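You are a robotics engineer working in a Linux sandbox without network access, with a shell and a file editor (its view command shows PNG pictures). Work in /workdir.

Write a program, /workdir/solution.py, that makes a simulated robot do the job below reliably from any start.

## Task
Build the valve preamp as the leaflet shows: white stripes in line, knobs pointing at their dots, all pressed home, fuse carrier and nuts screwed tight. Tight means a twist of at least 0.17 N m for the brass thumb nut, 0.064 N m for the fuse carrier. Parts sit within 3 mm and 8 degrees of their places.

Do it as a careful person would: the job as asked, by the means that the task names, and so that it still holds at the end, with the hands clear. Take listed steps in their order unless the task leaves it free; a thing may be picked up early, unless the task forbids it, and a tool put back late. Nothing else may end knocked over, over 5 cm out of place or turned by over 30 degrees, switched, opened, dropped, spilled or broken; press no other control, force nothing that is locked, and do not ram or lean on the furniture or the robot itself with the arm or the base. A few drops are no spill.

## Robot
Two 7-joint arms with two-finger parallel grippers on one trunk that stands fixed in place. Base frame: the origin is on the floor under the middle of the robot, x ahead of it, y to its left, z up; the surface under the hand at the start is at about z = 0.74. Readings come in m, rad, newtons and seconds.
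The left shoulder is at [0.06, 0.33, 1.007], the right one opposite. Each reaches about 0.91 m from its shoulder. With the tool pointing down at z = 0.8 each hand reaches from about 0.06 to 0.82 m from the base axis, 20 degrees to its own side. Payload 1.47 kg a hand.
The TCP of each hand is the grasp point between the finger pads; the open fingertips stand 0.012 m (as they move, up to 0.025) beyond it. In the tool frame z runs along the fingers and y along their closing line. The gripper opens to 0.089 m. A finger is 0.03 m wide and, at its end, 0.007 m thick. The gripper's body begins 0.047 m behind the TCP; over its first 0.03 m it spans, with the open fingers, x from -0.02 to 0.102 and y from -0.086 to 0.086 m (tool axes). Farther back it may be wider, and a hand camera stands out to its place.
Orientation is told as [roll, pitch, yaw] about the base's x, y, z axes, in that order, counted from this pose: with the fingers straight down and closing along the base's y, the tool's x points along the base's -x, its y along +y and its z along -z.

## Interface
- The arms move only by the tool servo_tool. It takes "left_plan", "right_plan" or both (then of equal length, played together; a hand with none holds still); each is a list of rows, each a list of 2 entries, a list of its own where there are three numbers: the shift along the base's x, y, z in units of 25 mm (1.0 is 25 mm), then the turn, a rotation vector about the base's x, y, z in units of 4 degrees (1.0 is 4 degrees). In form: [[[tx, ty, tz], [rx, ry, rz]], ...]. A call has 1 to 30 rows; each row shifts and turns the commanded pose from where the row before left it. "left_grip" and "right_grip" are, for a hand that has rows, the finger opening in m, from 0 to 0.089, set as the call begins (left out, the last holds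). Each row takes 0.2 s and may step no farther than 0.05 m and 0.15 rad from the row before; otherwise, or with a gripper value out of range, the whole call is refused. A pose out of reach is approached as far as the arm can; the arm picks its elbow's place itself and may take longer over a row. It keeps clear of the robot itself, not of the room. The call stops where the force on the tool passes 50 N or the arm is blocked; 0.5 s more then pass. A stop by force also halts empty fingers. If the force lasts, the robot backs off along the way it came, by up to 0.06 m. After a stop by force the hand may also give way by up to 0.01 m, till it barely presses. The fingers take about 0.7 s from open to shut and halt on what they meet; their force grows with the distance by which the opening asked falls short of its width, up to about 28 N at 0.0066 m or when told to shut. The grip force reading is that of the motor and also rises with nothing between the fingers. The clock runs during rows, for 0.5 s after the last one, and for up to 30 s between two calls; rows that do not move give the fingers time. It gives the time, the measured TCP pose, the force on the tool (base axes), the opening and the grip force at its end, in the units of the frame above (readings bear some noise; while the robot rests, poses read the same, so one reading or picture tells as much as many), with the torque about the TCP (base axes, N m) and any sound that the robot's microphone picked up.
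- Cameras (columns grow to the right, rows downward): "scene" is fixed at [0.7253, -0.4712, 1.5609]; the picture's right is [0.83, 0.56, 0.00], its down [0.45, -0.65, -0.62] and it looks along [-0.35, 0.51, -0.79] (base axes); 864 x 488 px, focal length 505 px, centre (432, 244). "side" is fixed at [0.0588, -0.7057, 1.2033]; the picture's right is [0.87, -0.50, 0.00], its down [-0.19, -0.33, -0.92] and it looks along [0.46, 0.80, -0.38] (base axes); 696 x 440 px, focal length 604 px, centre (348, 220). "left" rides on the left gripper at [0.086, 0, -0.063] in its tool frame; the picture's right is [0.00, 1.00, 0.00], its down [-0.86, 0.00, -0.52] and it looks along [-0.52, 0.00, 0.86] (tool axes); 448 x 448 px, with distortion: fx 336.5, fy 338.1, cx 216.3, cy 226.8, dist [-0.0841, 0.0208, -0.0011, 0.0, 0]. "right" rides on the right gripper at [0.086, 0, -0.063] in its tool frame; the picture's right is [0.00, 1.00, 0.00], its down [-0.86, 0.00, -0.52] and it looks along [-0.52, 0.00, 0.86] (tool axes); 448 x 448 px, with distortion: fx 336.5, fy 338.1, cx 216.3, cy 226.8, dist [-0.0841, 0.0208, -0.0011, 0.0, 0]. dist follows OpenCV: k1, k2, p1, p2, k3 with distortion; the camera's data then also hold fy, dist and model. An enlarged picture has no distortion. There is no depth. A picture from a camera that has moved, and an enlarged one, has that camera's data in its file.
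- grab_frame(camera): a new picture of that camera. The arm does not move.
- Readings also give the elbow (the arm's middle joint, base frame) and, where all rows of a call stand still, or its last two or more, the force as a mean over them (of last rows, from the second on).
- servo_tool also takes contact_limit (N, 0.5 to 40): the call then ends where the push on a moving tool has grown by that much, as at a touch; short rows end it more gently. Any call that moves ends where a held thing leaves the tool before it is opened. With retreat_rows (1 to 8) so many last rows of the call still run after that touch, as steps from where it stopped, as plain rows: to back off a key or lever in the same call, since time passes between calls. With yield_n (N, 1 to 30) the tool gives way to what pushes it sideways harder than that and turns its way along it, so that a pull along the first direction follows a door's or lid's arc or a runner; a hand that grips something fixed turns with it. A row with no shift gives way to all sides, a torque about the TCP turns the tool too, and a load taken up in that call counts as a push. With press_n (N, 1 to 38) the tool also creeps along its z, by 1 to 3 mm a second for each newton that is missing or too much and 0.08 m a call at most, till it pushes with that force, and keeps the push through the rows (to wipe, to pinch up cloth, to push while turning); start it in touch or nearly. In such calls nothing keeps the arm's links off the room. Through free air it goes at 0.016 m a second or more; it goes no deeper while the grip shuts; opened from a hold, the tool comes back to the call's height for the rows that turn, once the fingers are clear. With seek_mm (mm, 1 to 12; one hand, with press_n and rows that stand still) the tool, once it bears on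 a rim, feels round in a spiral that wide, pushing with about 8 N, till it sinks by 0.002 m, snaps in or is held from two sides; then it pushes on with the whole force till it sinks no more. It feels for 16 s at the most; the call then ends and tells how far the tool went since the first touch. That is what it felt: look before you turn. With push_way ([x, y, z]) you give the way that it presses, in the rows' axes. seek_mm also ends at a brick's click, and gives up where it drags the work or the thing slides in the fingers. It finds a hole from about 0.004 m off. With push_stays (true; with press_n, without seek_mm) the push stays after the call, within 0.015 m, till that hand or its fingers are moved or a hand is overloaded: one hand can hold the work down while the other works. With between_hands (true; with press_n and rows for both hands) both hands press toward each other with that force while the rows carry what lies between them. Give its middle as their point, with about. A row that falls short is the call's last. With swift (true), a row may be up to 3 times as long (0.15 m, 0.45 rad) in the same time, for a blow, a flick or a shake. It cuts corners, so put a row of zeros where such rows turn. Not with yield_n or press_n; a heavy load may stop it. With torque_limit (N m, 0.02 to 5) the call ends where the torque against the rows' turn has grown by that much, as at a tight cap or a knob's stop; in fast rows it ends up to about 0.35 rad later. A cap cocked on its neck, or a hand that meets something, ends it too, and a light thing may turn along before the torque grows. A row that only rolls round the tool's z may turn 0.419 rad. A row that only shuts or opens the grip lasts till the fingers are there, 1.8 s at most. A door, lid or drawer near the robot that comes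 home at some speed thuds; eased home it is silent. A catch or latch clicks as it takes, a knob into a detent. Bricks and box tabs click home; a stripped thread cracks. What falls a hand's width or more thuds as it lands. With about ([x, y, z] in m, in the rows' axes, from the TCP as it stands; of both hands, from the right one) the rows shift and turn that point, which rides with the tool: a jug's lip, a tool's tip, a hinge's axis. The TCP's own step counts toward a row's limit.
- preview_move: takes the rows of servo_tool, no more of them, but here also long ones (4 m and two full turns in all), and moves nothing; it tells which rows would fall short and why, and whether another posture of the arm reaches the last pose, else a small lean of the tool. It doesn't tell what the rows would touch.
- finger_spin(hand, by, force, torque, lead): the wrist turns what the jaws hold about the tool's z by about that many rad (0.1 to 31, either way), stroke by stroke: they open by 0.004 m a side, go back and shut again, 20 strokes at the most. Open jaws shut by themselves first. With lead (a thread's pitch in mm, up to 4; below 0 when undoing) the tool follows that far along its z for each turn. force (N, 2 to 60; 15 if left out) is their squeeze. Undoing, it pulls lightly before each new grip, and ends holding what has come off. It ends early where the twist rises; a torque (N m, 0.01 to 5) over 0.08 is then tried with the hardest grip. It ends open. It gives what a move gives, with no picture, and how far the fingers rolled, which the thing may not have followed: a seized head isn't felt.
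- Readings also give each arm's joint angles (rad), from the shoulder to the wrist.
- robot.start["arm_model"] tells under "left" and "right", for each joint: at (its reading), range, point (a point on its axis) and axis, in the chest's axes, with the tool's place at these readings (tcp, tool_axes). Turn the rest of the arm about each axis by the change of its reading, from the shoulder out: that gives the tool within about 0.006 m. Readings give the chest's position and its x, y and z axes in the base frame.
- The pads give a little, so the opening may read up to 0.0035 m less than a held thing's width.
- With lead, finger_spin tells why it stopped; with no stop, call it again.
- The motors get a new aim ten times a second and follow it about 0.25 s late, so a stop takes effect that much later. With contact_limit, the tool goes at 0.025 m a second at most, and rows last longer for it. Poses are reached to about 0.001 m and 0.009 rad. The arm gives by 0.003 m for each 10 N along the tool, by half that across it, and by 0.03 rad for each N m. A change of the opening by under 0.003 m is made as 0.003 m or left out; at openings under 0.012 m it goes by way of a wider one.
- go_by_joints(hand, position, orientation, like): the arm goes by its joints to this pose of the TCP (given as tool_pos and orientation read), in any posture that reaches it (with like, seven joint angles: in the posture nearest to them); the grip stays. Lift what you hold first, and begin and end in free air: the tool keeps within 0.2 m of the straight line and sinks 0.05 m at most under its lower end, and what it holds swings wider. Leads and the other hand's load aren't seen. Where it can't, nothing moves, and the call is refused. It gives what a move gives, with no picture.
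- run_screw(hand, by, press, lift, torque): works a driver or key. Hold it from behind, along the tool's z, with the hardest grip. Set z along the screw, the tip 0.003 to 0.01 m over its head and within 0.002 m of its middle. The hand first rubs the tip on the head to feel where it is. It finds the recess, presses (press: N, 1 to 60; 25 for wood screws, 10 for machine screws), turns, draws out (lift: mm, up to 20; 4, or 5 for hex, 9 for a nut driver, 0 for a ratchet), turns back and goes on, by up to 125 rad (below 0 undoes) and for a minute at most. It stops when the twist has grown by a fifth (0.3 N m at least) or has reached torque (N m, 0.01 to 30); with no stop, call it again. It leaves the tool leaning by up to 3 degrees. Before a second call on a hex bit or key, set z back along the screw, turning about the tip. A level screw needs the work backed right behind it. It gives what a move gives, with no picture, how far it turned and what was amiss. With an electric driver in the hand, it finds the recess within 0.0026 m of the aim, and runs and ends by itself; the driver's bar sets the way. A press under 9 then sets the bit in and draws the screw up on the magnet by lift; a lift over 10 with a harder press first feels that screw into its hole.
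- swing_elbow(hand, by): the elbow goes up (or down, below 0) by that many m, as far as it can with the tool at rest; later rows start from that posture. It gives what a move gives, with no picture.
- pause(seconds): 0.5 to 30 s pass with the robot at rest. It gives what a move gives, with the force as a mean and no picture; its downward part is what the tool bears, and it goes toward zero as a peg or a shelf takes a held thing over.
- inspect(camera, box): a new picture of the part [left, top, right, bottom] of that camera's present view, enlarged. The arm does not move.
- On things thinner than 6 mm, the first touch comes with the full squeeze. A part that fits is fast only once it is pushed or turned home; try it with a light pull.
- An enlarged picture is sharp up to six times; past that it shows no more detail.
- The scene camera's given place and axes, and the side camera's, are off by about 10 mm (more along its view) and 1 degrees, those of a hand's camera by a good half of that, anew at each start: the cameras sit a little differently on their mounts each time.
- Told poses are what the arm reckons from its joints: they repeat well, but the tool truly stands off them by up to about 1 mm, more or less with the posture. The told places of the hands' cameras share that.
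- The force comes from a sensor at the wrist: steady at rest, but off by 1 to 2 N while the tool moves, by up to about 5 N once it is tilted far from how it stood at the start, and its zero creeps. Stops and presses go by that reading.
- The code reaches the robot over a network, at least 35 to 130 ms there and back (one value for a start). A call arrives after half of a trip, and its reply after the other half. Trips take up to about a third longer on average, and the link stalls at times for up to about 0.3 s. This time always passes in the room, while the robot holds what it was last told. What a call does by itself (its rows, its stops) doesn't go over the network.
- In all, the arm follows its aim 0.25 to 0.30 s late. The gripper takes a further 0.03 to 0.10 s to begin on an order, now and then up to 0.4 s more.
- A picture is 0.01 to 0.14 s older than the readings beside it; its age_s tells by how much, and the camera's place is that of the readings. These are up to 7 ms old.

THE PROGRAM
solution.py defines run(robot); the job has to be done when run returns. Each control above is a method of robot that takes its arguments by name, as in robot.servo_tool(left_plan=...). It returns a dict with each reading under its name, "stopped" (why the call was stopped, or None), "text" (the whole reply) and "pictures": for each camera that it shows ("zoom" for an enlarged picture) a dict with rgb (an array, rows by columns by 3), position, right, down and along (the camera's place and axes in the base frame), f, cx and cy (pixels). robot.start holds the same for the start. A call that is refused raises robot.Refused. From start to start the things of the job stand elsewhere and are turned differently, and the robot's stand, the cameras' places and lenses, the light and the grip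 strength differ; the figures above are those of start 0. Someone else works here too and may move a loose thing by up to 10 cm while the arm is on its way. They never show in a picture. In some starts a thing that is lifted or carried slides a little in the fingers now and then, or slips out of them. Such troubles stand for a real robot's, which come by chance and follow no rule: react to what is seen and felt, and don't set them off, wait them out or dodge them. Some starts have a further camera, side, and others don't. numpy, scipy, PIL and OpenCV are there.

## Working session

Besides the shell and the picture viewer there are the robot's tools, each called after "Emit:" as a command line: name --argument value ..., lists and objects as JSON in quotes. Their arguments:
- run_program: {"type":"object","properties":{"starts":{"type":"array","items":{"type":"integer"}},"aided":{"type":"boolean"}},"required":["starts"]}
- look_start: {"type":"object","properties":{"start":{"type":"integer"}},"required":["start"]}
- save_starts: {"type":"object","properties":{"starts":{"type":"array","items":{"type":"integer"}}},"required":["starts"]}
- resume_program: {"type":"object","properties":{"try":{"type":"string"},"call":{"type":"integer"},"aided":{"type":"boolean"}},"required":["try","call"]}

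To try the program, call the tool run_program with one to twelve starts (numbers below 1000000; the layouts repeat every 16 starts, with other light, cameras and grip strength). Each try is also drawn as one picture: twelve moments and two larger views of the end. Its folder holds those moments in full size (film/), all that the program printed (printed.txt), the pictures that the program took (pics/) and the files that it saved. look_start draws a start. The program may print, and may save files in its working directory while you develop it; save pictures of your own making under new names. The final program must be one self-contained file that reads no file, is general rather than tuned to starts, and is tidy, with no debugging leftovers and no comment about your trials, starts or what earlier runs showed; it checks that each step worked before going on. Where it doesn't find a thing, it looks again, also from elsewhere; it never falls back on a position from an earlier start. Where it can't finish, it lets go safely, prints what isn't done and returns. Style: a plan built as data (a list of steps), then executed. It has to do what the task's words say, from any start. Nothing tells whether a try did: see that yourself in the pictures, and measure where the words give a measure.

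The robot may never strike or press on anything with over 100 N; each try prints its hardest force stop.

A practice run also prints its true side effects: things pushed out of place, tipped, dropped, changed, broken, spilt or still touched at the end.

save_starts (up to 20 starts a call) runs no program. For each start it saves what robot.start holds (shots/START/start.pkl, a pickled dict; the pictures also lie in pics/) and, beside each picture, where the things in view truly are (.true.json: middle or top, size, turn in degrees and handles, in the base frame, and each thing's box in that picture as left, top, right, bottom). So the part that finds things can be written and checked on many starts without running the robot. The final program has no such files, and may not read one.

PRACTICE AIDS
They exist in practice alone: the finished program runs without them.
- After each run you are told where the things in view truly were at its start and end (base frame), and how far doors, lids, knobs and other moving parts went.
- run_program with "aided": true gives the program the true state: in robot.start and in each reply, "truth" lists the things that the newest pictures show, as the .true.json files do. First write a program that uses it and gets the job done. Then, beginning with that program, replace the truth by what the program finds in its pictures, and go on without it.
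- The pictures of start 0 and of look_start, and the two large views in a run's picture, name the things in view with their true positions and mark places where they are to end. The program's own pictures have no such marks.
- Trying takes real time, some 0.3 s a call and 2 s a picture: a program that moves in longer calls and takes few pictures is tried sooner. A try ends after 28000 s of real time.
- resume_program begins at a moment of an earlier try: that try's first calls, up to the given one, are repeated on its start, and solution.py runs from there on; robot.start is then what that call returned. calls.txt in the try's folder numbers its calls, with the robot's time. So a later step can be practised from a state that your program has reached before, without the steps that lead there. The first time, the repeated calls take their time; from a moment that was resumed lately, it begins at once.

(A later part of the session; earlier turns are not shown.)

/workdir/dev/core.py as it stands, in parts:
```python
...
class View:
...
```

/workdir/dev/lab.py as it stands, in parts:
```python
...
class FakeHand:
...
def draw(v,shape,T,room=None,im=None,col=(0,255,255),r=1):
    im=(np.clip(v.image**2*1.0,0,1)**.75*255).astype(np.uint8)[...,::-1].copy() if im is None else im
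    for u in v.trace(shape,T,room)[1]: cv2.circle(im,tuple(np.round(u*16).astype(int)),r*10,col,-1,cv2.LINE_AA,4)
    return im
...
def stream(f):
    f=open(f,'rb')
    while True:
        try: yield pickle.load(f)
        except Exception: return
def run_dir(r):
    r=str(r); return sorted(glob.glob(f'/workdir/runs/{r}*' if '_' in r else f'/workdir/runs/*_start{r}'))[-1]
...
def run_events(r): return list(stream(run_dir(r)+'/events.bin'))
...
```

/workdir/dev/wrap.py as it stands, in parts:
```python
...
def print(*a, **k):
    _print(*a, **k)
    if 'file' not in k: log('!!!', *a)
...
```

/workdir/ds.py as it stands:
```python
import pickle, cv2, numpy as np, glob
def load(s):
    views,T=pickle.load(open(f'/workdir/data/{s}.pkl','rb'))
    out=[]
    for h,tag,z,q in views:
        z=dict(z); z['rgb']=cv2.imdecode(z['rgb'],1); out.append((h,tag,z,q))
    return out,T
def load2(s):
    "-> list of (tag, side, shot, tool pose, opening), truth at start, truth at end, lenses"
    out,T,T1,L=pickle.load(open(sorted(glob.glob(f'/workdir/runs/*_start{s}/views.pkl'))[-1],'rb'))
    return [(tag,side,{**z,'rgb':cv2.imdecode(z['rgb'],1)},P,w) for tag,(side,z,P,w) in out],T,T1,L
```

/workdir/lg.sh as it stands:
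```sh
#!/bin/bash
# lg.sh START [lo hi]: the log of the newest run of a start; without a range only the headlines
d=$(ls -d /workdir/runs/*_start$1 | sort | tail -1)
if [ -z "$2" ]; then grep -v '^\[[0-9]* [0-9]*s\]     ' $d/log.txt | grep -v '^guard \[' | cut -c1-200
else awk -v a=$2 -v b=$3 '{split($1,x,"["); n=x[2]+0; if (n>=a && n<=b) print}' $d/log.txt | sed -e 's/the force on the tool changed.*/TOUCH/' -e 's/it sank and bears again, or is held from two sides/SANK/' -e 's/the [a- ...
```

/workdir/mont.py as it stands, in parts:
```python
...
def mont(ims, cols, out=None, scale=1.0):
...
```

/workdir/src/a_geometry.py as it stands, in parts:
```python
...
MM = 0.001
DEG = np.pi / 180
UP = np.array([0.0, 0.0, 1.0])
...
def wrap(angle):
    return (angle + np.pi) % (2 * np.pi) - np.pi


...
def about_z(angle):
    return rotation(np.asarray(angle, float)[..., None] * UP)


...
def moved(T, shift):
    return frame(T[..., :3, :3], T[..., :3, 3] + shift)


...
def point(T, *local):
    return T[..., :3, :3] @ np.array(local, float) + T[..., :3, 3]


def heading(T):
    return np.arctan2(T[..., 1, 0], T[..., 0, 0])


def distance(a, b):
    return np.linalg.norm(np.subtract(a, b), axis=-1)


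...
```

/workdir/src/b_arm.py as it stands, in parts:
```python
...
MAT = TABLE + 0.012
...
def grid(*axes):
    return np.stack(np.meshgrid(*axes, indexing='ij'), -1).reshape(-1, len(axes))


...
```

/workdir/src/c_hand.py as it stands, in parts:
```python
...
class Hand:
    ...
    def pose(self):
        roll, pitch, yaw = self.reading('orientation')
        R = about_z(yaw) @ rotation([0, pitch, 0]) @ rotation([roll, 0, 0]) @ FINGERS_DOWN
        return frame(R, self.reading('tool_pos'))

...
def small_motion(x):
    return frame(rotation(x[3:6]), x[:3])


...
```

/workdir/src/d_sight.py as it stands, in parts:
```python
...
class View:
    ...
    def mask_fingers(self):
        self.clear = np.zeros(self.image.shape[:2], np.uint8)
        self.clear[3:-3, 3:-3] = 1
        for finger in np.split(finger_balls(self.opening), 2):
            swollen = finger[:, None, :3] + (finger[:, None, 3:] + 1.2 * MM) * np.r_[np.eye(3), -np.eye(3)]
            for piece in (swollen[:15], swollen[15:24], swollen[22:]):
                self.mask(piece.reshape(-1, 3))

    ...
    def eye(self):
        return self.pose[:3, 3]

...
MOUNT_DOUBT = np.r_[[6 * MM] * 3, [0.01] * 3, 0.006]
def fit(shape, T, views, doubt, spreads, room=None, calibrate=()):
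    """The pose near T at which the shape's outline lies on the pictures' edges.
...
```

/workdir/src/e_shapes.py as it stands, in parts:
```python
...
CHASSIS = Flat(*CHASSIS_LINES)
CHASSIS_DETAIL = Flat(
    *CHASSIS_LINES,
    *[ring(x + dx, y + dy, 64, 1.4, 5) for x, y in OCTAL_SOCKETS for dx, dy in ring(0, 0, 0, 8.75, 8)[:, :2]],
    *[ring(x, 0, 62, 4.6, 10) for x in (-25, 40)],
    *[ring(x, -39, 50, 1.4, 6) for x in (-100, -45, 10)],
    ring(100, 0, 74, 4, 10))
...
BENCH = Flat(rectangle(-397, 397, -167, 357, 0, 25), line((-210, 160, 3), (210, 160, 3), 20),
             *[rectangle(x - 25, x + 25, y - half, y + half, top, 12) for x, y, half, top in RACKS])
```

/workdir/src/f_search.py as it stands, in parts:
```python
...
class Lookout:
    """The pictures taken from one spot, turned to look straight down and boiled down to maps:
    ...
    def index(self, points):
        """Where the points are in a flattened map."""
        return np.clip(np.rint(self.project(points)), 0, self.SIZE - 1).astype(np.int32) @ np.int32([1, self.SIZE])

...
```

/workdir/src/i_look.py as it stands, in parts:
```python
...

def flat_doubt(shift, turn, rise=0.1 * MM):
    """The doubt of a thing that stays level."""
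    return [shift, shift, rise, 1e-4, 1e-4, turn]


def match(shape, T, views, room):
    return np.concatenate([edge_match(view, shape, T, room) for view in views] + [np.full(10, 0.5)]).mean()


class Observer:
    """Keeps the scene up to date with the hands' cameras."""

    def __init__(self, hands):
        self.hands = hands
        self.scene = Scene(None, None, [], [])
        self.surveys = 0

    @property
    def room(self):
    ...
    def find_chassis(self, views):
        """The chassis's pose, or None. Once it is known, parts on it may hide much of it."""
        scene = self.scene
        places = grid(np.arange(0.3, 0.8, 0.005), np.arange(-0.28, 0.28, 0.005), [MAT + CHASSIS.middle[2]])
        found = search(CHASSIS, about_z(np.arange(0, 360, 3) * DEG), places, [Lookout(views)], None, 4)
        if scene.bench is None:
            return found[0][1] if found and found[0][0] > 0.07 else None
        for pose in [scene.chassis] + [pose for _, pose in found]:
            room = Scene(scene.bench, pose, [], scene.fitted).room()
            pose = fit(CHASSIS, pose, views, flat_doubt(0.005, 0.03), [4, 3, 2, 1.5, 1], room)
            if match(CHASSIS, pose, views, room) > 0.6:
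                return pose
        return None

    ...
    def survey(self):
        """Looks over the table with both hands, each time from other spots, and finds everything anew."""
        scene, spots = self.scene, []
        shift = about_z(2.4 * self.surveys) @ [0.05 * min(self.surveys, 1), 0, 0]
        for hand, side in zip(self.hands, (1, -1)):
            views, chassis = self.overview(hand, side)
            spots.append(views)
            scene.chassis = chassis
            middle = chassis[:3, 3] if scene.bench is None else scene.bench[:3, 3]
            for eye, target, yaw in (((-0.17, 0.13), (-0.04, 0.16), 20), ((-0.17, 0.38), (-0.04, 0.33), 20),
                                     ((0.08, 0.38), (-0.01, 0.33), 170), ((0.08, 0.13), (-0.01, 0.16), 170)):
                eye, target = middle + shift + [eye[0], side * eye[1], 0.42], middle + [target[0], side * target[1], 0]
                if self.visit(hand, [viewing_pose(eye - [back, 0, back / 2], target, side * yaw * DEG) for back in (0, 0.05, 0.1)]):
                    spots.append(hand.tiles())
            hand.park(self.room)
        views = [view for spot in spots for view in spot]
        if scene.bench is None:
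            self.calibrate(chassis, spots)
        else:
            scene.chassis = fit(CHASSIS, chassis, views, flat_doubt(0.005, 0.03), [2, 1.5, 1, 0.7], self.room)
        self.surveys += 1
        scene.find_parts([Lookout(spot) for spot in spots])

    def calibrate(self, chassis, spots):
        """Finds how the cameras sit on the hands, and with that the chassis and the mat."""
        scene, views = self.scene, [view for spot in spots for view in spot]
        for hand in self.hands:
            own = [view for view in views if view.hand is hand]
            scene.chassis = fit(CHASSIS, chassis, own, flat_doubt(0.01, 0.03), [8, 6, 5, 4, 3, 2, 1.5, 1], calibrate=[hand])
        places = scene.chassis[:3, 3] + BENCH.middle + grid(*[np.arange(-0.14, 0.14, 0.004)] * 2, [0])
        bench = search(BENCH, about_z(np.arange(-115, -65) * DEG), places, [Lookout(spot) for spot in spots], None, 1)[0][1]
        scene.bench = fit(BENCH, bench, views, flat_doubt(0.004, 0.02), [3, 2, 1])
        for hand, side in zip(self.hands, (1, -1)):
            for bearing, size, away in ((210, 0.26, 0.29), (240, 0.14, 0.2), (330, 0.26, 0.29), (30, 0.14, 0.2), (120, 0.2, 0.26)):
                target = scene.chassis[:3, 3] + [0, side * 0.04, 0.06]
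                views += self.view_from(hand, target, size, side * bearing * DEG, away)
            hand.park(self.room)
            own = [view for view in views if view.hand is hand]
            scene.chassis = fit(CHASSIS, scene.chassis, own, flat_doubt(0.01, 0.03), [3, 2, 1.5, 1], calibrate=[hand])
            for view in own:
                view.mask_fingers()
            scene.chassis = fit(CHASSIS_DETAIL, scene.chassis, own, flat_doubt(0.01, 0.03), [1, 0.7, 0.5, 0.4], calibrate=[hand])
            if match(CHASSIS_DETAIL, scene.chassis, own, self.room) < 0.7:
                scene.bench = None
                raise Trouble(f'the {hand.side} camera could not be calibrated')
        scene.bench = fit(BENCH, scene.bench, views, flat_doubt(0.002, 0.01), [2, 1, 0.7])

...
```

```bash
cd /workdir; ./lg.sh 3 | head -12; ./lg.sh 3 1 70 | grep -v "^$" | cut -c1-120 | head -40; cat dev/ov.py; cat dev/lab.py
```

```text
[0 0s] === STEP valve V1
[74 144s] !!! valve V1: the left camera could not be calibrated
[142 267s] !!! valve V1: the left camera could not be calibrated
[210 390s] !!! valve V1: the left camera could not be calibrated
[278 511s] !!! valve V1: the left camera could not be calibrated
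[346 633s] !!! valve V1: the left camera could not be calibrated
[414 754s] !!! valve V1: the left camera could not be calibrated
[414 754s] !!! Not done: valve V1, valve V2, valve V3, can over V1, can over V2, capacitor C1, capacitor C2, transformer T1, fuse carrier F1, knob GAIN, knob TONE, knob LEVEL, valve guard, left thumb 
[1] l 30  (351.5 439.0 1135.4 y178.2 l-0.2,-0.1) F [ 0.3 -0.2  0. ] Mz -0.010 w 88.8 
[2] l 7  (337.9 483.4 1144.7 y-151.2 l0.0,-0.3) F [ 0.2 -0.3 -0.1] Mz -0.010 w 88.8 
[3] go_by l 0 {hand: left} (339.4 482.5 1143.7 y-151.2 l0.0,-0.3) F [0.1 0.2 0.1] Mz 0.000 w 88.8 
[4] r 30  (351.9 -442.0 1133.6 y-178.2 l0.1,-0.3) F [-0.3  0.  -0.1] Mz -0.010 w 88.8 
[5] r 7  (340.1 -484.2 1142.4 y151.4 l0.2,-0.1) F [-0.1  0.2 -0.3] Mz 0.000 w 88.8 
[6] go_by r 0 {hand: right} (339.7 -482.2 1144.2 y151.5 l-0.3,0.0) F [ 0.   0.1 -0.2] Mz 0.000 w 88.8 
[7] l 30  (394.8 164.0 1132.8 y36.7 l-5.2,5.6) F [0.1 0.  0.2] Mz 0.000 w 88.8 
[8] l 10  (407.5 86.6 1129.7 y-4.3 l-6.8,7.0) F [0.  0.1 0.1] Mz 0.000 w 88.8 
[13] l 13  (525.3 200.8 1089.8 y19.0 l-6.4,12.5) F [ 0.2 -0.1  0.1] Mz -0.010 w 88.8 
[18] l 30  (525.0 316.2 1090.1 y-163.8 l-10.8,12.9) F [ 0.  -0.4  0.3] Mz -0.010 w 88.8 
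[19] l 30  (525.7 432.3 1090.2 y13.6 l-14.8,13.1) F [ 0.2 -0.1  0.1] Mz 0.000 w 88.8 
[20] l 2  (525.7 432.1 1090.2 y13.5 l-14.8,13.1) F [-0.1 -0.3  0. ] Mz 0.010 w 88.8 
[25] l 30  (624.0 426.2 1084.4 y-142.4 l-11.2,-12.0) F [-0.1 -0.2  0. ] Mz 0.020 w 88.8 
[26] l 11  (650.9 424.6 1083.2 y174.5 l-10.2,-18.9) F [ 0.2 -0.5  0. ] Mz 0.030 w 88.8 
[31] l 16  (649.8 194.5 1084.0 y169.0 l-1.9,-18.5) F [0.8 0.1 0.5] Mz -0.010 w 88.8 
[36] l 25  (339.2 482.9 1143.5 y-151.5 l0.3,-0.3) F [0.4 0.  0. ] Mz -0.010 w 88.8 
[37] go_by l 0 {hand: left} (339.0 483.1 1144.0 y-151.3 l0.0,0.2) F [ 0.3 -0.4  0.1] Mz 0.000 w 88.8 
[38] r 30  (394.7 -162.9 1133.6 y-37.3 l4.9,6.2) F [-0.3  0.3  0.2] Mz -0.010 w 88.8 
[39] r 10  (407.8 -86.6 1130.0 y4.1 l6.3,7.4) F [-0.3  0.4  0. ] Mz 0.010 w 88.8 
[44] r 12  (551.2 -94.2 1090.1 y-18.8 l6.3,12.1) F [-0.2  0.6  0.3] Mz 0.010 w 88.8 
[49] r 30  (670.2 -312.4 1084.9 y-169.4 l10.2,-18.1) F [-0.2 -0.6 -0.8] Mz 0.020 w 88.8 
[50] r 4  (673.9 -319.2 1084.8 y-174.8 l10.2,-18.9) F [-0.2 -0.6 -0.4] Mz 0.010 w 88.8 
[55] r 16  (675.2 -88.8 1084.5 y-169.0 l2.0,-18.9) F [-0.1 -0.8 -0.5] Mz 0.040 w 88.8 
[60] r 30  (340.3 -482.7 1144.3 y151.5 l0.2,0.0) F [-0.3 -0.1  0.1] Mz 0.000 w 88.8 
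[61] go_by r 0 {hand: right} (339.6 -481.7 1143.6 y151.6 l0.2,-0.1) F [-0.1  0.   0. ] Mz 0.010 w 88.8 
[62] l 30  (600.0 47.3 1001.1 y30.0 l1.0,-1.4) F [ 0.4 -0.2 -0.7] Mz 0.010 w 88.8 
[63] l 3  (600.2 47.7 996.4 y30.1 l0.9,-1.6) F [0.2 0.2 0.2] Mz 0.000 w 88.8 
[65] l 9  (650.2 64.9 919.2 y59.9 l1.6,-0.6) F [-0.1 -0.4  0.2] Mz -0.010 w 88.8 
[67] l 20  (694.2 64.7 1004.1 y149.9 l-4.0,-7.1) F [ 0.3 -0.2 -0.1] Mz 0.010 w 88.8 
[69] l 16  (679.2 93.4 919.0 y-150.0 l-1.0,1.5) F [0.2 0.1 0.2] Mz 0.000 w 88.8 
"ov.py RUN lo hi [scale] [cols]: montage of the views in a call range with the fitted outlines"
from lab import *
r,lo,hi=sys.argv[1],int(sys.argv[2]),int(sys.argv[3]); sc=float(sys.argv[4]) if len(sys.argv)>4 else .7
V=run_views(r,lo,hi); E=[e for e in run_events(r) if e[1]!='scene']; ims=[]
for n,v in V.items():
    e=next((e for e in E if e[0]>=n),None); ok=e and e[0]-n<22
    im=draw(v,shape_named(e[2]['kind']),e[2]['pose']) if ok else draw(v,Flat(ring(0,0,0,1,3)),np.eye(4))
    cv2.putText(im,'%d %s'%(n,e[1] if ok else ''),(5,20),0,.6,(255,255,255),2); ims.append(im)
mont(ims,int(sys.argv[5]) if len(sys.argv)>5 else 4,'/workdir/v/a.png',sc)
"dev harness: loads src modules in one namespace and builds Views from the datasets"
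import sys,glob,os,pickle,time; sys.path[:0]=['/workdir','/workdir/dev']
import ds; from mont import mont
TABLE=0.74; MAT=0.752
for f in sorted(glob.glob('/workdir/src/*.py')): exec(compile(open(f).read(),f,'exec'),globals())
np.set_printoptions(precision=2,suppress=True,linewidth=220)
class FakeHand:
    def __init__(s,side): s.side=side; s.mount_error=np.zeros(7)
def dataset(s,cal=True,tags=None):
    V,T,T1,L=ds.load2(s); H={k:FakeHand(k) for k in('left','right')}; out={}; C=None
    if cal and os.path.exists(f'/workdir/data/cal{s}.pkl'):
        C,H['left'].mount_error,H['right'].mount_error=pickle.load(open(f'/workdir/data/cal{s}.pkl','rb'))
    for tag,side,z,P,w in V:
        if tags is not None and tag not in tags: continue
        h=H[side]; h.pose=P; h.opening=w; v=View(z,h); v.rgb=z['rgb']; out.setdefault(tag,[]).append(v)
    return out,T,H,C,T1
def draw(v,shape,T,room=None,im=None,col=(0,255,255),r=1):
    im=(np.clip(v.image**2*1.0,0,1)**.75*255).astype(np.uint8)[...,::-1].copy() if im is None else im
    for u in v.trace(shape,T,room)[1]: cv2.circle(im,tuple(np.round(u*16).astype(int)),r*10,col,-1,cv2.LINE_AA,4)
    return im
def plane(v,T,xr,yr,res):
    X,Y=np.meshgrid(np.arange(xr[0],xr[1],res),np.arange(yr[1],yr[0],-res)); uv=v.project(apply(T,np.stack([X,Y,0*X],-1).reshape(-1,3)).reshape(X.shape+(3,))).astype(np.float32)
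    return cv2.remap(v.rgb,uv,None,cv2.INTER_CUBIC)[...,::-1].copy()
STARTS=[s for s in range(16,32) if glob.glob(f'/workdir/runs/*_start{s}/views.pkl')]
def shape_of(name):
    for k,v in (('small v',SMALL_VALVE),('large v',LARGE_VALVE),('transformer',TRANSFORMER),('screening',CAN),('capacitor',CAPACITOR),('fuse',FUSE),('nut',NUT),*[(c+' pointer',KNOBS[c]) for c in KNOBS]):
        if k in name: return v
def bench_of(T):
    a,b=np.array(T[4]['centre']),np.array(T[9]['centre']); yaw=np.arctan2(*(b-a)[1::-1]); B=level(*(a+b)[:2]/2,.752,yaw); return moved(B,-.03*B[:3,1])
def gt(s): return pickle.load(open(f'/workdir/data/gt{s}.pkl','rb'))
def stream(f):
    f=open(f,'rb')
    while True:
        try: yield pickle.load(f)
        except Exception: return
def run_dir(r):
    r=str(r); return sorted(glob.glob(f'/workdir/runs/{r}*' if '_' in r else f'/workdir/runs/*_start{r}'))[-1]
def run_views(r,lo=0,hi=10**9):
    out={}; rows=list(stream(run_dir(r)+'/views.bin')); H={k:FakeHand(k) for k in('left','right')}
    for n,side,z,P,w,me in rows: H[side].mount_error=me
    for n,side,z,P,w,me in rows:
        if lo<=n<=hi:
            h=H[side]; h.pose=P; h.opening=w; z=dict(z,rgb=cv2.imdecode(z['rgb'],1)); v=View(z,h); v.rgb=z['rgb']; v.n=n; out[n]=v
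    return out
def run_events(r): return list(stream(run_dir(r)+'/events.bin'))
def scene_from(d):
    sc=Scene(None,None,[],[]); sc.bench,sc.chassis=d['bench'],d['chassis']; sc.loose=[Part(KINDS[k],P) for k,P in d['loose']]; sc.fitted=[Part(KINDS[k],P) for k,P in d['fitted']]; return sc
def shape_named(k): return {'chassis':CHASSIS_DETAIL,'bench':BENCH}.get(k) or KINDS[k].shape
```

```bash
cd /workdir/dev; export OMP_NUM_THREADS=1 OPENBLAS_NUM_THREADS=1; cat > t_cal.py <<'E'
"t_cal.py RUN...: replays the calibration of a run offline"
from lab import *
for r in sys.argv[1:]:
    rows=list(stream(run_dir(r)+'/views.bin')); H={k:FakeHand(k) for k in('left','right')}; V=[]
    for n,side,z,P,w,me in rows[:60]:
        h=H[side]; h.pose=P; h.opening=w; z=dict(z,rgb=cv2.imdecode(z['rgb'],1)); v=View(z,h); v.rgb=z['rgb']; v.n=n; V.append(v)
    k=next(i for i in range(1,len(V)) if V[i].hand.side=='left' and V[i-1].hand.side=='right')
    spots=[V[i:i+4] for i in range(0,k,4)]; first=[s for s in spots if s[0].hand.side=='right'][0]
    o=Observer(list(H.values())); ch=o.find_chassis(first); print(r,k,'chassis',ch[:3,3],heading(ch)/DEG)
    extra=V[k:]; ims=[]
    for hand in H.values():
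        own=[v for v in V[:k] if v.hand is hand]
        C=fit(CHASSIS,ch,own,flat_doubt(0.01,0.03),[8,6,5,4,3,2,1.5,1],calibrate=[hand]); print(hand.side,C[:3,3]*1e3,heading(C)/DEG,hand.mount_error*1e3,match(CHASSIS,C,own,None))
        more=[]
        while extra and extra[0].hand is hand and len(more)<5: more.append(extra.pop(0))
        if not more or (hand.side=='right' and more[0].n>110): continue
        own+=more
        C=fit(CHASSIS,C,own,flat_doubt(0.01,0.03),[3,2,1.5,1],calibrate=[hand]); print('  ',C[:3,3]*1e3,heading(C)/DEG,hand.mount_error*1e3)
        for v in own: v.mask_fingers()
        C=fit(CHASSIS_DETAIL,C,own,flat_doubt(0.01,0.03),[1,.7,.5,.4],calibrate=[hand]); print('  ',C[:3,3]*1e3,heading(C)/DEG,hand.mount_error*1e3,match(CHASSIS_DETAIL,C,own,None),[round(float(match(CHASSIS_DETAIL,C,[v],None)),2) for v in more])
        ims+=[draw(v,CHASSIS_DETAIL,C) for v in more]
    mont(ims[:6],3,'/workdir/v/a.png',.6)
E
python t_cal.py 034_start3; grep -h "calibrate \[" ../runs/034*/log.txt | sed 's/array//g' | cut -c1-170
```

```text
034_start3 36 chassis [0.66 0.06 0.75] -86.9999999999193
left [657.61  46.46 752.  ] -87.4179315167477 [ -4.4  -11.76  -0.58 -16.15   8.94   8.59  -3.1 ] 0.5832067078535522
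   [657.8   46.22 751.99] -87.68001029409848 [-7.41 -7.21 -0.27 -5.54 12.67  7.42 -9.18]
   [657.55  46.85 751.96] -87.43099158014175 [-6.52 -8.5  -3.24 -9.81 11.95  5.    2.78] 0.3750038556734233 [0.22, 0.16, 0.4, 0.3, 0.18]
right [661.07  42.99 752.  ] -88.00012400042448 [ 13.44  15.19   1.52  18.5  -45.73  10.64   7.01] 0.6327562915954729
[91 174s] calibrate [([ 3.3, -0.9,  7. , -4.8,  7.6,  6.4, -0.4]), ([-0.3,  1.3,  3.4,  0.8, -5.1, -7.4, -0.9])] [0.94, 0.95] 7.0s
[92 175s] calibrate [([ 1. ,  1.8,  7.2, -2.3, 10.7,  7. ,  0.6]), ([ 2.5, -0.2, -8.1,  2.2,  7.9,  0.7, -1.3])] [0.95, 0.95] 6.9s
[89 169s] calibrate [([ 1.6,  5.8, 10.7,  9.2,  1.6,  1.7, -0.9]), ([ 4.9,  2.8, -4.8,  3.4, -0.4, -4.4, -6.8])] [0.92, 0.92] 7.2s
[89 184s] calibrate [([-0. ,  3. ,  0.8, -2.9,  2.9,  3.7,  0.7]), ([  1.4,  -2.7,   2.2,   3.7, -14.9,  14.3,   6.4])] [0.96, 0.94] 7.0s
[91 174s] calibrate [([-0.7,  0.4, -4. ,  3.2,  5. ,  2.2,  2. ]), ([ 1.3, -0.8, -2.8, -7.6, -6.9,  1.9,  0.4])] [0.94, 0.93] 7.3s
[93 178s] calibrate [([-2. , -7. , -8.3, -2. , -2.1,  2. ,  0.1]), ([ 2.2,  0.2, -2.6, -1. ,  7. , -3.5, -0.3])] [0.96, 0.96] 7.0s
[90 187s] calibrate [([-6.1, -4. , -2.1,  3.8,  0.6, -0.8,  2.3]), ([-7.2,  2.4, -9.2, -4.9, -5. ,  2.2,  7.4])] [0.93, 0.93] 6.9s
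[92 178s] calibrate [([ 3.8,  1.7,  2.8, 14.5, -5.9,  0.1, -0.8]), ([  0.5,  -1.5,   4.5,  -0.6,   4.7, -16. ,   2.7])] [0.97, 0.96] 6.5s
[91 174s] calibrate [([ 2.2,  4.4,  1.9,  1.1, -3.4,  2. , -9. ]), ([-6. , -2.8, -8.1, -3.7, -2.2, -3.5,  3.5])] [0.92, 0.94] 7.1s
[93 180s] calibrate [([ 2. , -1.2,  1.1,  7.9, -4.6, -6. ,  3.3]), ([ 5.6, -3.2, -2. ,  2.1, -6.1,  1. ,  3.7])] [0.96, 0.94] 6.7s
[92 184s] calibrate [([ 1.4,  3.6, -8.9,  6.6,  5.1,  0.9, -2.7]), ([-3.9, -3.4, -9.5,  4.7, -4. , -1. ,  1.6])] [0.96, 0.96] 7.0s
```

View /workdir/v/a.png

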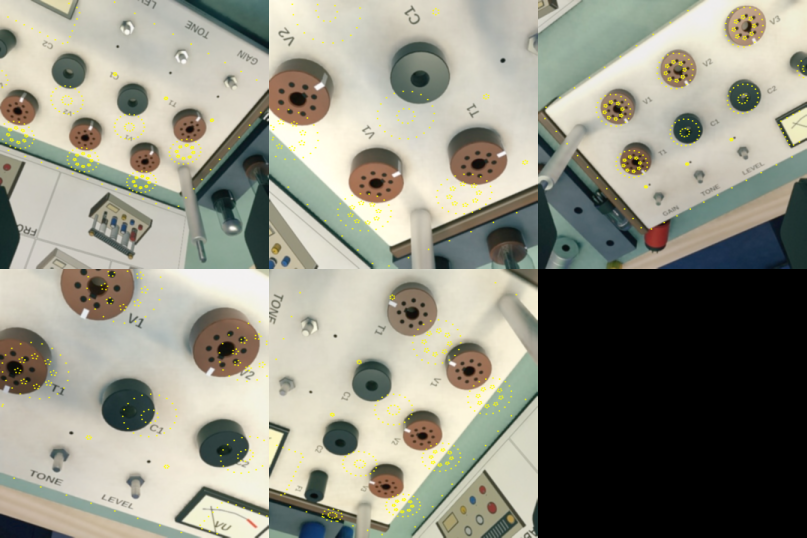

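```bash
cd /workdir; python - <<'E'
p='src/i_look.py'; s=open(p).read()
a=s.index("    def calibrate(self, chassis, spots):"); b=s.index("        places = scene.chassis[:3, 3] + BENCH.middle")
s=s[:a]+'''    def calibrate(self, chassis, spots):
        """Finds how the cameras sit on the hands, and with that the chassis and the mat."""
        scene, views = self.scene, [view for spot in spots for view in spot]
        for hand in self.hands:
            scene.chassis = calibrate_roughly(hand, chassis, [spot for spot in spots if spot[0].hand is hand])
'''+s[b:]
s=s.replace('''class Observer:
''','''def calibrate_roughly(hand, chassis, spots):
    """Corrects a camera's mount so that the chassis is in one place from all spots; gives its pose."""
    hand.mount_error = np.zeros(7)
    middle, turns = point(chassis, *CHASSIS.middle), about_z(heading(chassis) + np.arange(-6, 7, 2) * DEG)
    places = middle + grid(*[np.arange(-0.07, 0.07, 0.003)] * 2, [0])
    rates, shifts = [np.eye(8)], [np.zeros(8)]
    for views in spots:
        for score, seen in search(CHASSIS, turns, places, [Lookout(views)], None, 1):
            if score > PLAIN_CHASSIS:
                R, ray = views[0].pose[:3, :3], point(seen, *CHASSIS.middle) - views[0].eye
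                by_mount = (np.eye(3) - np.outer(ray, UP) / ray[2]) @ np.c_[R, np.cross(R.T, ray).T] * MOUNT_DOUBT[:6]
                rates.append(np.c_[-by_mount[:2], 0.1 * np.eye(2)] / (2 * MM))
                shifts.append((seen - chassis)[:2, 3] / (2 * MM))
    state = np.linalg.lstsq(np.vstack(rates), np.concatenate(shifts), rcond=None)[0]
    hand.mount_error[:6] = state[:6] * MOUNT_DOUBT[:6]
    return fit(CHASSIS, moved(chassis, np.r_[0.1 * state[6:], 0]), sum(spots, []), flat_doubt(0.01, 0.03),
               [5, 4, 3, 2, 1.5, 1], calibrate=[hand])


class Observer:
''').replace("found[0][0] > 0.07","found[0][0] > PLAIN_CHASSIS").replace('''def flat_doubt(''','''PLAIN_CHASSIS = 0.07


def flat_doubt(''')
s=s.replace('''        shift = about_z(2.4 * self.surveys) @ [0.05 * min(self.surveys, 1), 0, 0]
''','''        shift = about_z(2.4 * self.surveys) @ [0.05 * min(self.surveys, 1), 0, 0]
        self.surveys += 1
''').replace('''        self.surveys += 1
        scene.find_parts''','''        scene.find_parts''')
open(p,'w').write(s)
E
cd dev; export OMP_NUM_THREADS=1 OPENBLAS_NUM_THREADS=1; cat > t_cal.py <<'E'
"t_cal.py N RUN...: rough calibration with injected mount errors"
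from lab import *
rng=np.random.default_rng(0)
_s=search; SC=[]
def search(*a):
    r=_s(*a); SC.append(round(float(r[0][0]),2) if r else None); return r
for r in sys.argv[2:]:
    rows=list(stream(run_dir(r)+'/views.bin')); H={k:FakeHand(k) for k in('left','right')}; V=[]
    true={side:me for n,side,z,P,w,me in rows[:90]}
    for n,side,z,P,w,me in rows[:60]:
        h=H[side]; h.pose=P; h.opening=w; z=dict(z,rgb=cv2.imdecode(z['rgb'],1)); v=View(z,h); v.told0=v.told; V.append(v)
    k=next(i for i in range(1,len(V)) if V[i].hand.side=='left' and V[i-1].hand.side=='right')
    spots=[V[i:i+4] for i in range(0,k,4)]; first=[s for s in spots if s[0].hand.side=='right'][0]; out=[]
    for trial in range(int(sys.argv[1])):
        for h in H.values():
            h.mount_error=np.zeros(7); e=rng.normal(size=7)*MOUNT_DOUBT*1.3
            for v in V:
                if v.hand is h: v.told=v.told0@small_motion(true[h.side])@small_motion(e) if trial else v.told0
        ch=Observer(list(H.values())).find_chassis(first)
        if ch is None: out.append('none'); continue
        for h in H.values():
            SC.clear(); own=[s for s in spots if s[0].hand is h]; C=calibrate_roughly(h,ch,own)
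            out.append('%.0f,%.0f/%.2f'%(*(C[:2,3]*1e3),match(CHASSIS,C,sum(own,[]),None)))
            if not trial: out.append(str(SC))
    print(r[-3:],*out,flush=True)
E
(python t_cal.py 3 034_start3 034_start0 034_start2 034_start4 034_start5 034_start10 > /tmp/a.txt &  python t_cal.py 3 034_start1 034_start6 034_start7 034_start8 034_start12 034_start15 > /tmp/b.txt; wait); cat /tmp/a.txt /tmp/b.txt
```

```text
rt3 643,47/0.91 [] 643,47/0.89 [] 643,47/0.91 643,47/0.89 643,47/0.91 643,47/0.89
rt0 475,114/0.92 [] 475,114/0.92 [] 475,114/0.92 475,114/0.92 475,114/0.92 475,114/0.92
rt2 572,125/0.93 [] 572,125/0.93 [] 572,125/0.93 572,125/0.93 572,125/0.93 572,125/0.93
rt4 512,5/0.92 [] 513,4/0.93 [] 512,5/0.92 513,4/0.93 512,5/0.92 513,4/0.93
rt5 547,-126/0.94 [] 547,-126/0.94 [] 547,-126/0.94 547,-126/0.94 547,-126/0.94 547,-126/0.94
t10 434,-59/0.90 [] 434,-61/0.91 [] 434,-59/0.90 434,-61/0.91 none
rt1 524,-75/0.90 [] 523,-75/0.91 [] 524,-75/0.90 523,-75/0.91 524,-75/0.90 523,-75/0.91
rt6 441,50/0.91 [] 441,49/0.93 [] 441,50/0.91 441,49/0.93 441,50/0.91 441,49/0.93
rt7 545,119/0.94 [] 545,120/0.92 [] 545,119/0.94 545,120/0.92 545,119/0.94 545,120/0.92
rt8 518,-39/0.93 [] 518,-39/0.94 [] 518,-39/0.93 518,-39/0.94 519,-39/0.93 518,-39/0.94
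t12 445,-24/0.94 [] 444,-25/0.91 [] 444,-24/0.94 444,-25/0.91 445,-24/0.94 444,-25/0.91
t15 524,-75/0.90 [] 523,-75/0.91 [] 524,-75/0.90 523,-75/0.91 none
```

```bash
cd /workdir/dev; export OMP_NUM_THREADS=1 OPENBLAS_NUM_THREADS=1; cat > t_ov.py <<'E'
from lab import *
rng=np.random.default_rng(0)
for r in sys.argv[1:]:
    rows=list(stream(run_dir(r)+'/views.bin')); H={k:FakeHand(k) for k in('left','right')}; V=[]
    true={side:me for n,side,z,P,w,me in rows[:90]}; C=run_events(r)[0][2]['scene']['chassis']
    for n,side,z,P,w,me in rows[:4]:
        h=H[side]; h.pose=P; h.opening=w; z=dict(z,rgb=cv2.imdecode(z['rgb'],1)); v=View(z,h); v.told0=v.told; V.append(v)
    out=[]
    for dz in (0,-16,16):
        for v in V: v.told=v.told0@small_motion(true['left'])@small_motion(np.r_[0,0,dz*MM,0,0,0])
        places = grid(np.arange(0.3, 0.8, 0.005), np.arange(-0.28, 0.28, 0.005), [MAT + CHASSIS.middle[2]]); t=time.time()
        f=search(CHASSIS, about_z(np.arange(0, 360, 3) * DEG), places, [Lookout(V)], None, 2)
        out.append('%.3f/%.3f d%.0f a%.0f'%(f[0][0],f[1][0],distance(f[0][1][:3,3],C[:3,3])*1e3,wrap(heading(f[0][1])-heading(C))/DEG))
    print(r,*out,'%.1fs'%(time.time()-t),sep=' | ')
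E
python t_ov.py 034_start10 034_start15 034_start2 034_start4 034_start12 034_start7
```

```text
034_start10 | 0.196/-0.044 d1 a0 | 0.094/-0.024 d4 a0 | 0.159/-0.051 d6 a0 | 1.3s
034_start15 | 0.207/-0.054 d1 a-0 | 0.100/-0.056 d5 a-0 | 0.126/-0.045 d6 a3 | 0.9s
034_start2 | 0.183/-0.043 d3 a-1 | 0.088/-0.020 d3 a-1 | 0.069/-0.058 d2 a-1 | 0.9s
034_start4 | 0.220/0.003 d3 a-1 | 0.097/0.005 d3 a-1 | 0.147/-0.024 d3 a-1 | 1.0s
034_start12 | 0.245/-0.035 d1 a-0 | 0.092/-0.026 d4 a-0 | 0.157/-0.049 d5 a-0 | 0.9s
034_start7 | 0.242/-0.037 d0 a-1 | 0.078/-0.028 d5 a2 | 0.097/-0.053 d7 a-1 | 0.9s
```

```bash
cd /workdir; ./lg.sh 10 | sed -n '/STEP fuse/,$p' | head -8; n=$(grep "STEP fuse" runs/034_start10/log.txt | cut -d'[' -f2 | cut -d' ' -f1); ./lg.sh 10 $((n+5)) $((n+32)) | cut -c1-150; tail -c 1500 runs/034_start10/calls.txt
```

```text
[551 1291s] === STEP fuse carrier F1
[556 1309s] !!! fuse carrier F1: the right hand fell short
[557 1310s] !!! fuse carrier F1: the right hand fell short
[558 1311s] !!! fuse carrier F1: the right hand fell short
[559 1312s] !!! fuse carrier F1: the right hand fell short
[560 1313s] !!! fuse carrier F1: the right hand fell short
[561 1314s] !!! fuse carrier F1: the right hand fell short
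[562 1314s] !!! the right hand fell short
[556] r 1  (243.3 -248.7 901.9 y3.6 l-10.8,0.6) F [-0.4 -0.2  0.3] Mz 0.000 w 88.4 
[556] !!! fuse carrier F1: the right hand fell short
[557] r 29  (243.4 -248.7 902.0 y3.6 l-10.8,0.6) F [-0.4 -0.2  0.2] Mz -0.010 w 88.4 
[557] !!! fuse carrier F1: the right hand fell short
[558] r 29  (243.4 -248.7 902.0 y3.6 l-10.8,0.6) F [-0.5 -0.4  0.1] Mz 0.000 w 88.4 
[558] !!! fuse carrier F1: the right hand fell short
[559] r 29  (243.4 -248.7 902.0 y3.6 l-10.8,0.6) F [-0.6 -0.3  0.1] Mz 0.000 w 88.4 
[559] !!! fuse carrier F1: the right hand fell short
[560] r 29  (243.4 -248.7 902.0 y3.6 l-10.8,0.6) F [-0.4 -0.2  0.3] Mz 0.000 w 88.4 
[560] !!! fuse carrier F1: the right hand fell short
[561] r 29  (243.4 -248.7 902.0 y3.6 l-10.8,0.6) F [-0.4 -0.2  0.1] Mz 0.000 w 88.4 
[561] !!! fuse carrier F1: the right hand fell short
[562] r 29  (243.4 -248.7 902.0 y3.6 l-10.8,0.6) F [-0.2 -0.3  0. ] Mz -0.010 w 88.4 
[562] !!! the right hand fell short
[562] !!! Not done: fuse carrier F1, knob GAIN, knob TONE, knob LEVEL, valve guard, left thumb nut, right thumb nut
7 s servo_tool
500 1165.7 s inspect
501 1172.2 s servo_tool
502 1173.7 s go_by_joints
503 1178.7 s servo_tool
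504 1185.3 s servo_tool
505 1186.5 s servo_tool
506 1186.6 s inspect
507 1187.6 s servo_tool
508 1190.0 s servo_tool
509 1191.1 s servo_tool
510 1193.1 s servo_tool
511 1194.7 s servo_tool
512 1200.6 s servo_tool
513 1200.6 s inspect
514 1200.7 s inspect
515 1202.0 s servo_tool
516 1203.0 s servo_tool
517 1206.0 s servo_tool
518 1207.8 s servo_tool
519 1209.4 s servo_tool
520 1216.0 s servo_tool
521 1218.5 s servo_tool
522 1222.4 s go_by_joints
523 1224.4 s servo_tool
524 1231.0 s servo_tool
525 1232.7 s servo_tool
526 1232.7 s inspect
527 1238.2 s servo_tool
528 1238.2 s inspect
529 1243.7 s servo_tool
530 1243.7 s inspect
531 1250.2 s servo_tool
532 1250.3 s inspect
533 1256.0 s servo_tool
534 1257.0 s go_by_joints
535 1259.8 s servo_tool
536 1265.8 s servo_tool
537 1265.9 s inspect
538 1266.9 s servo_tool
539 1268.0 s servo_tool
540 1270.4 s servo_tool
541 1271.4 s servo_tool
542 1273.4 s servo_tool
543 1275.0 s servo_tool
544 1279.9 s servo_tool
545 1279.9 s inspect
546 1280.0 s inspect
547 1281.1 s servo_tool
548 1283.4 s servo_tool
549 1287.3 s servo_tool
550 1289.1 s servo_tool
551 1290.7 s servo_tool
552 1297.4 s servo_tool
553 1299.2 s servo_tool
554 1301.2 s servo_tool
555 1308.4 s servo_tool
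556 1309.2 s servo_tool
557 1310.1 s servo_tool
558 1310.9 s servo_tool
559 1311.8 s servo_tool
560 1312.6 s servo_tool
561 1313.5 s servo_tool
562 1314.3 s servo_tool
```

```bash
cd /workdir; sed -i 's/^PLAIN_CHASSIS = 0.07/PLAIN_CHASSIS = 0.04/' src/i_look.py; ./lg.sh 10 548 556 | cut -c1-200; ls runs/034_start10 runs/034_start10/film; tail -5 runs/034_start10/printed.txt
```

```text
[548] l 10 {contact_limit: 7} (426.2 30.2 855.6 y5.5 l-0.3,0.1) F [ 0.5 -0.3 -2.9] Mz 0.000 w 34.0 TOUCH
[549] l 20 {yield_n: 1.5, contact_limit: 25} (426.0 29.9 850.3 y5.5 l-0.1,-0.1) F [-0.2  0.5 -0.8] Mz -0.010 w 34.0 TOUCH
[550] l 5 {left_grip: 0.041} (425.9 29.9 850.3 y5.5 l-0.1,-0.1) F [-0.4  0.3 -0.6] Mz -0.010 w 40.8 
[551] l 5  (426.4 30.0 884.8 y5.5 l-0.1,-0.1) F [-0.7  0.4 -0.4] Mz 0.000 w 40.8 
[551] === STEP fuse carrier F1
[552] l 30  (348.1 427.6 1122.3 y-176.0 l0.0,-0.3) F [-0.5  0.2 -0.4] Mz 0.000 w 40.8 
[553] l 6  (337.3 482.0 1145.8 y-151.2 l0.1,-0.4) F [-0.6  0.3 -0.7] Mz 0.010 w 40.8 
[554] r 5 {right_grip: 0.089} (339.4 -482.3 1144.5 y151.3 l-0.0,0.2) F [-0.4  0.1  0. ] Mz -0.010 w 88.4 
[555] r 30  (243.3 -248.7 901.9 y3.6 l-10.8,0.6) F [-0.5 -0.4  0.3] Mz 0.000 w 88.4 
[556] r 1  (243.3 -248.7 901.9 y3.6 l-10.8,0.6) F [-0.4 -0.2  0.3] Mz 0.000 w 88.4 
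[556] !!! fuse carrier F1: the right hand fell short
runs/034_start10:
calls.txt
events.bin
film
film.png
log.txt
pics
printed.txt
saves.pkl
solution.py
start.pkl
views.bin

runs/034_start10/film:
00_0s.png
01_47s.png
02_89s.png
03_139s.png
04_235s.png
05_331s.png
06_412s.png
07_570s.png
08_785s.png
09_968s.png
10_1137s.png
11_1314s.png
fuse carrier F1: the right hand fell short
fuse carrier F1: the right hand fell short
fuse carrier F1: the right hand fell short
the right hand fell short
Not done: fuse carrier F1, knob GAIN, knob TONE, knob LEVEL, valve guard, left thumb nut, right thumb nut
```

View /workdir/runs/034_start10/film.png

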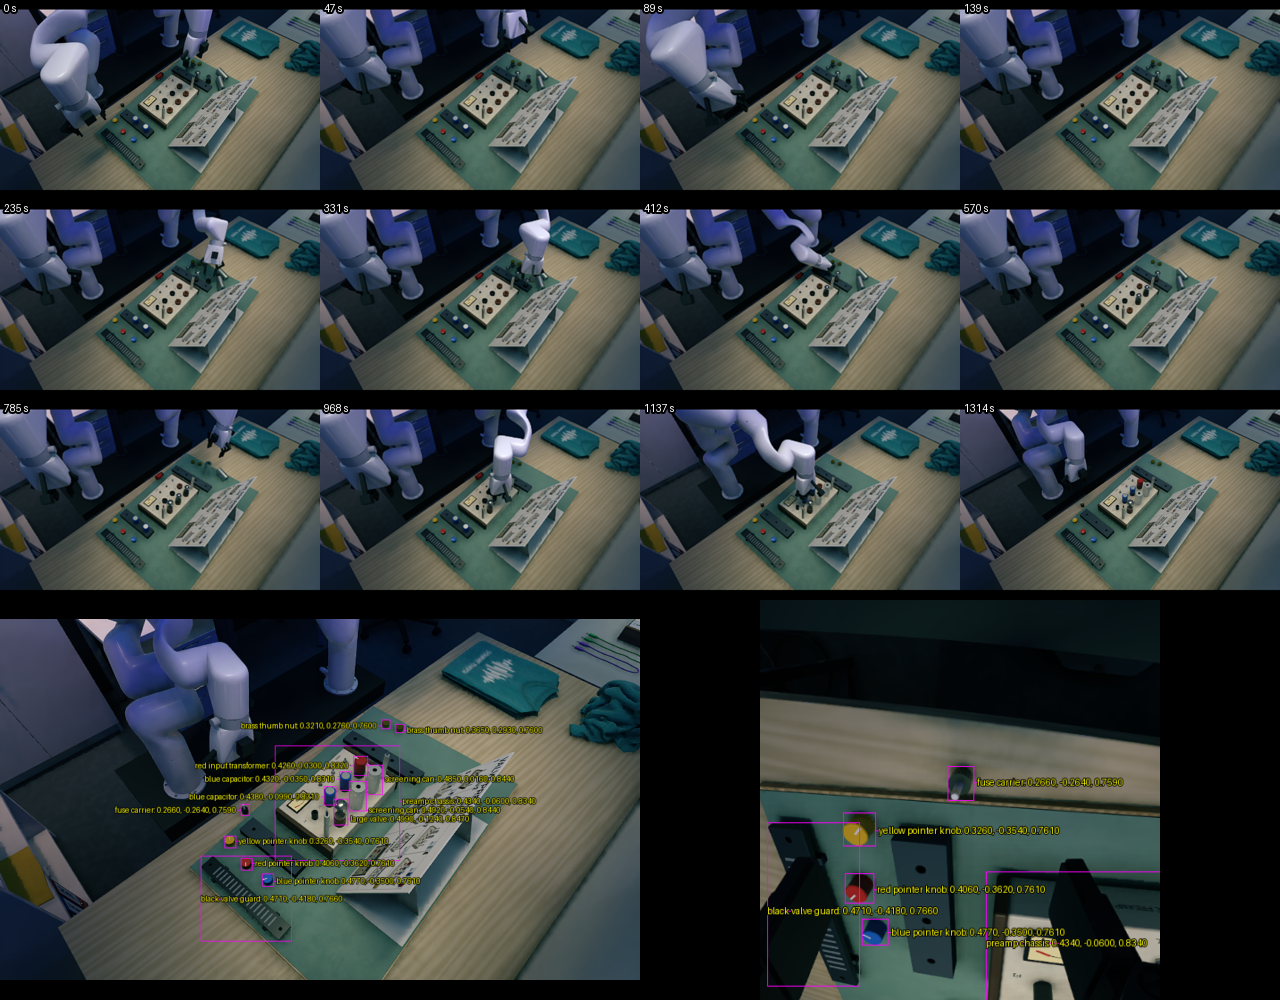

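```bash
cd /workdir; ./lg.sh 15 | sed -n '/STEP knob LEVEL/,$p' | head -5 | cut -c1-250; grep -A1 "survey chassis" runs/034_start15/log.txt | grep -o "yellow knob \[[^]]*\]"; n=$(grep "STEP knob LEVEL" runs/034_start15/log.txt | cut -d'[' -f2 | cut -d' ' -f1); cd dev; python ov.py 034_start15 $n $((n+20)) 0.55 3
```

```text
[738 1806s] === STEP knob LEVEL
[755 1854s] !!! knob LEVEL: the yellow knob is not where it was seen
[819 1957s] survey chassis (524.0 -74.9 752.1 h-89.6 ax 0.00 0.00 1.00) bench (524.1 -75.1 751.9 h-89.6 ax -0.00 0.00 1.00)
[833 1997s] !!! knob LEVEL: the yellow knob is not where it was seen
[894 2087s] survey chassis (524.1 -74.9 752.1 h-89.6 ax 0.00 0.00 1.00) bench (524.1 -75.1 751.9 h-89.6 ax -0.00 0.00 1.00)
yellow knob [491.  268.5 759.6]
yellow knob [491.2 268.8 759.2]
yellow knob [491.1 268.6 759. ]
yellow knob [491.2 268.7 759.2]
yellow knob [491.1 268.7 759.3]
yellow knob [491.  268.6 759.2]
```

View /workdir/v/a.png

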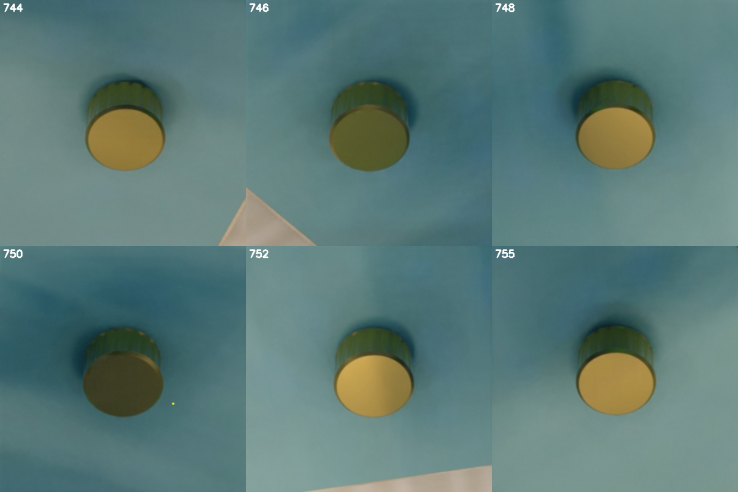

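```bash
cd /workdir; ./lg.sh 8 | sed -n '/STEP knob GAIN/,/STEP knob TONE/p' | cut -c1-200; n=$(grep "STEP knob GAIN" runs/034_start8/log.txt | cut -d'[' -f2 | cut -d' ' -f1); ./lg.sh 8 $((n+14)) $((n+36)) | grep -E "^\[[0-9]*\] [lr] " | cut -c1-130;  cd dev; python ov.py 034_start8 $n $((n+32)) 0.6 4
```

```text
[723 1783s] === STEP knob GAIN
[737 1822s] study red knob (479.9 -321.2 751.9 h-86.0 ax 0.00 -0.00 1.00) mid [ 479.9 -321.2  761.3] [0.98, 0.98] mark 82 0.170 0.4s
[737 1822s] plan_move right red knob w25.0 c1.6 pick (479.9 -321.2 782.1 y49.0 l0.0,0.0) put (466.4 64.2 835.2 y41.5 l-0.0,0.0) hole=False 1.2s
[740 1831s] check_before_pick d [-0.   0.1 -0. ] r [-0. -0. -0.] like 0.76 0.0s
[748 1852s] held_pose d [-0.3 -0.2 -0.6] r [ 0.  -0.4  0. ] [0.73, 0.73] 0.0s
[749 1852s] check_before_put d [-0.2 -0.3  0. ] yaw -0.01 match 0.83 0.0s
[749 1852s] carry put (466.0 63.9 834.7 y41.5 l-0.3,0.3) 0.1s
[755 1864s] === STEP knob TONE
[738] r 5 {right_grip: 0.044} (339.2 -482.4 1143.9 y151.4 l0.0,0.1) F [ 0.5 -0.4 -0.4] Mz 0.010 w 44.0 
[739] r 24  (479.4 -320.3 818.0 y49.0 l-0.0,0.2) F [ 0.7 -0.5 -0.2] Mz 0.010 w 44.0 
[741] r 2  (480.1 -321.5 816.9 y49.1 l-0.0,0.2) F [ 0.5 -0.2 -0.5] Mz 0.010 w 44.0 
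[742] r 8 {contact_limit: 4} (479.9 -320.6 781.9 y49.0 l-0.1,-0.4) F [ 0.5 -0.3 -0.2] Mz 0.010 w 44.0 
[743] r 5 {right_grip: 0.0} (479.9 -320.5 782.0 y49.0 l-0.1,-0.4) F [ 0.4 -0.5 -0.3] Mz 0.010 w 25.2 
[744] r 5  (480.0 -320.6 817.2 y49.0 l-0.1,-0.4) F [ 0.5 -0.3 -0.6] Mz 0.000 w 25.2 
[745] r 30  (474.2 -123.4 885.1 y-131.7 l-0.1,-0.3) F [ 0.5 -0.4 -0.3] Mz 0.000 w 25.2 
[746] r 30  (468.5 66.8 870.0 y41.8 l0.1,0.2) F [ 0.7 -0.1 -0.8] Mz 0.000 w 24.5 
[747] r 1  (468.4 67.0 870.1 y41.8 l0.1,0.2) F [ 0.5 -0.3 -0.7] Mz 0.010 w 24.5 
[750] r 3  (465.4 64.3 857.7 y41.3 l-0.4,0.2) F [ 0.5 -0.2 -0.1] Mz 0.010 w 24.5 
[751] r 2  (466.5 63.2 857.6 y41.8 l-0.4,0.2) F [ 0.5  0.  -0.4] Mz 0.010 w 24.5 
[752] r 10 {contact_limit: 7} (466.5 64.7 835.7 y41.2 l-0.3,0.4) F [ 1.5 -0.3  0.6] Mz 0.010 w 24.5 TOUCH
[753] r 20 {yield_n: 1.5, contact_limit: 25} (466.2 64.3 832.9 y40.9 l0.6,-0.4) F [ 1.4 -0.3  0.9] Mz -0.010 w 24.5 TOUCH
[754] r 5 {right_grip: 0.032} (466.3 64.3 832.9 y40.9 l0.6,-0.4) F [ 0.6 -0.4 -0.2] Mz 0.010 w 31.6 
[755] r 5  (466.1 64.3 868.3 y40.9 l0.5,-0.4) F [ 0.4 -0.5 -0.6] Mz 0.000 w 31.6 
[756] r 30  (373.4 -332.4 1075.5 y-140.1 l0.3,-0.4) F [ 0.5 -0.2 -0.8] Mz 0.000 w 31.6 
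[757] r 13  (338.4 -484.0 1144.5 y151.6 l-0.1,-0.1) F [ 0.6 -0.2 -0.3] Mz 0.010 w 31.6 
[759] r 5 {right_grip: 0.089} (339.7 -482.7 1143.8 y151.3 l-0.0,0.2) F [ 0.4 -0.1 -0.6] Mz 0.010 w 88.4 
```

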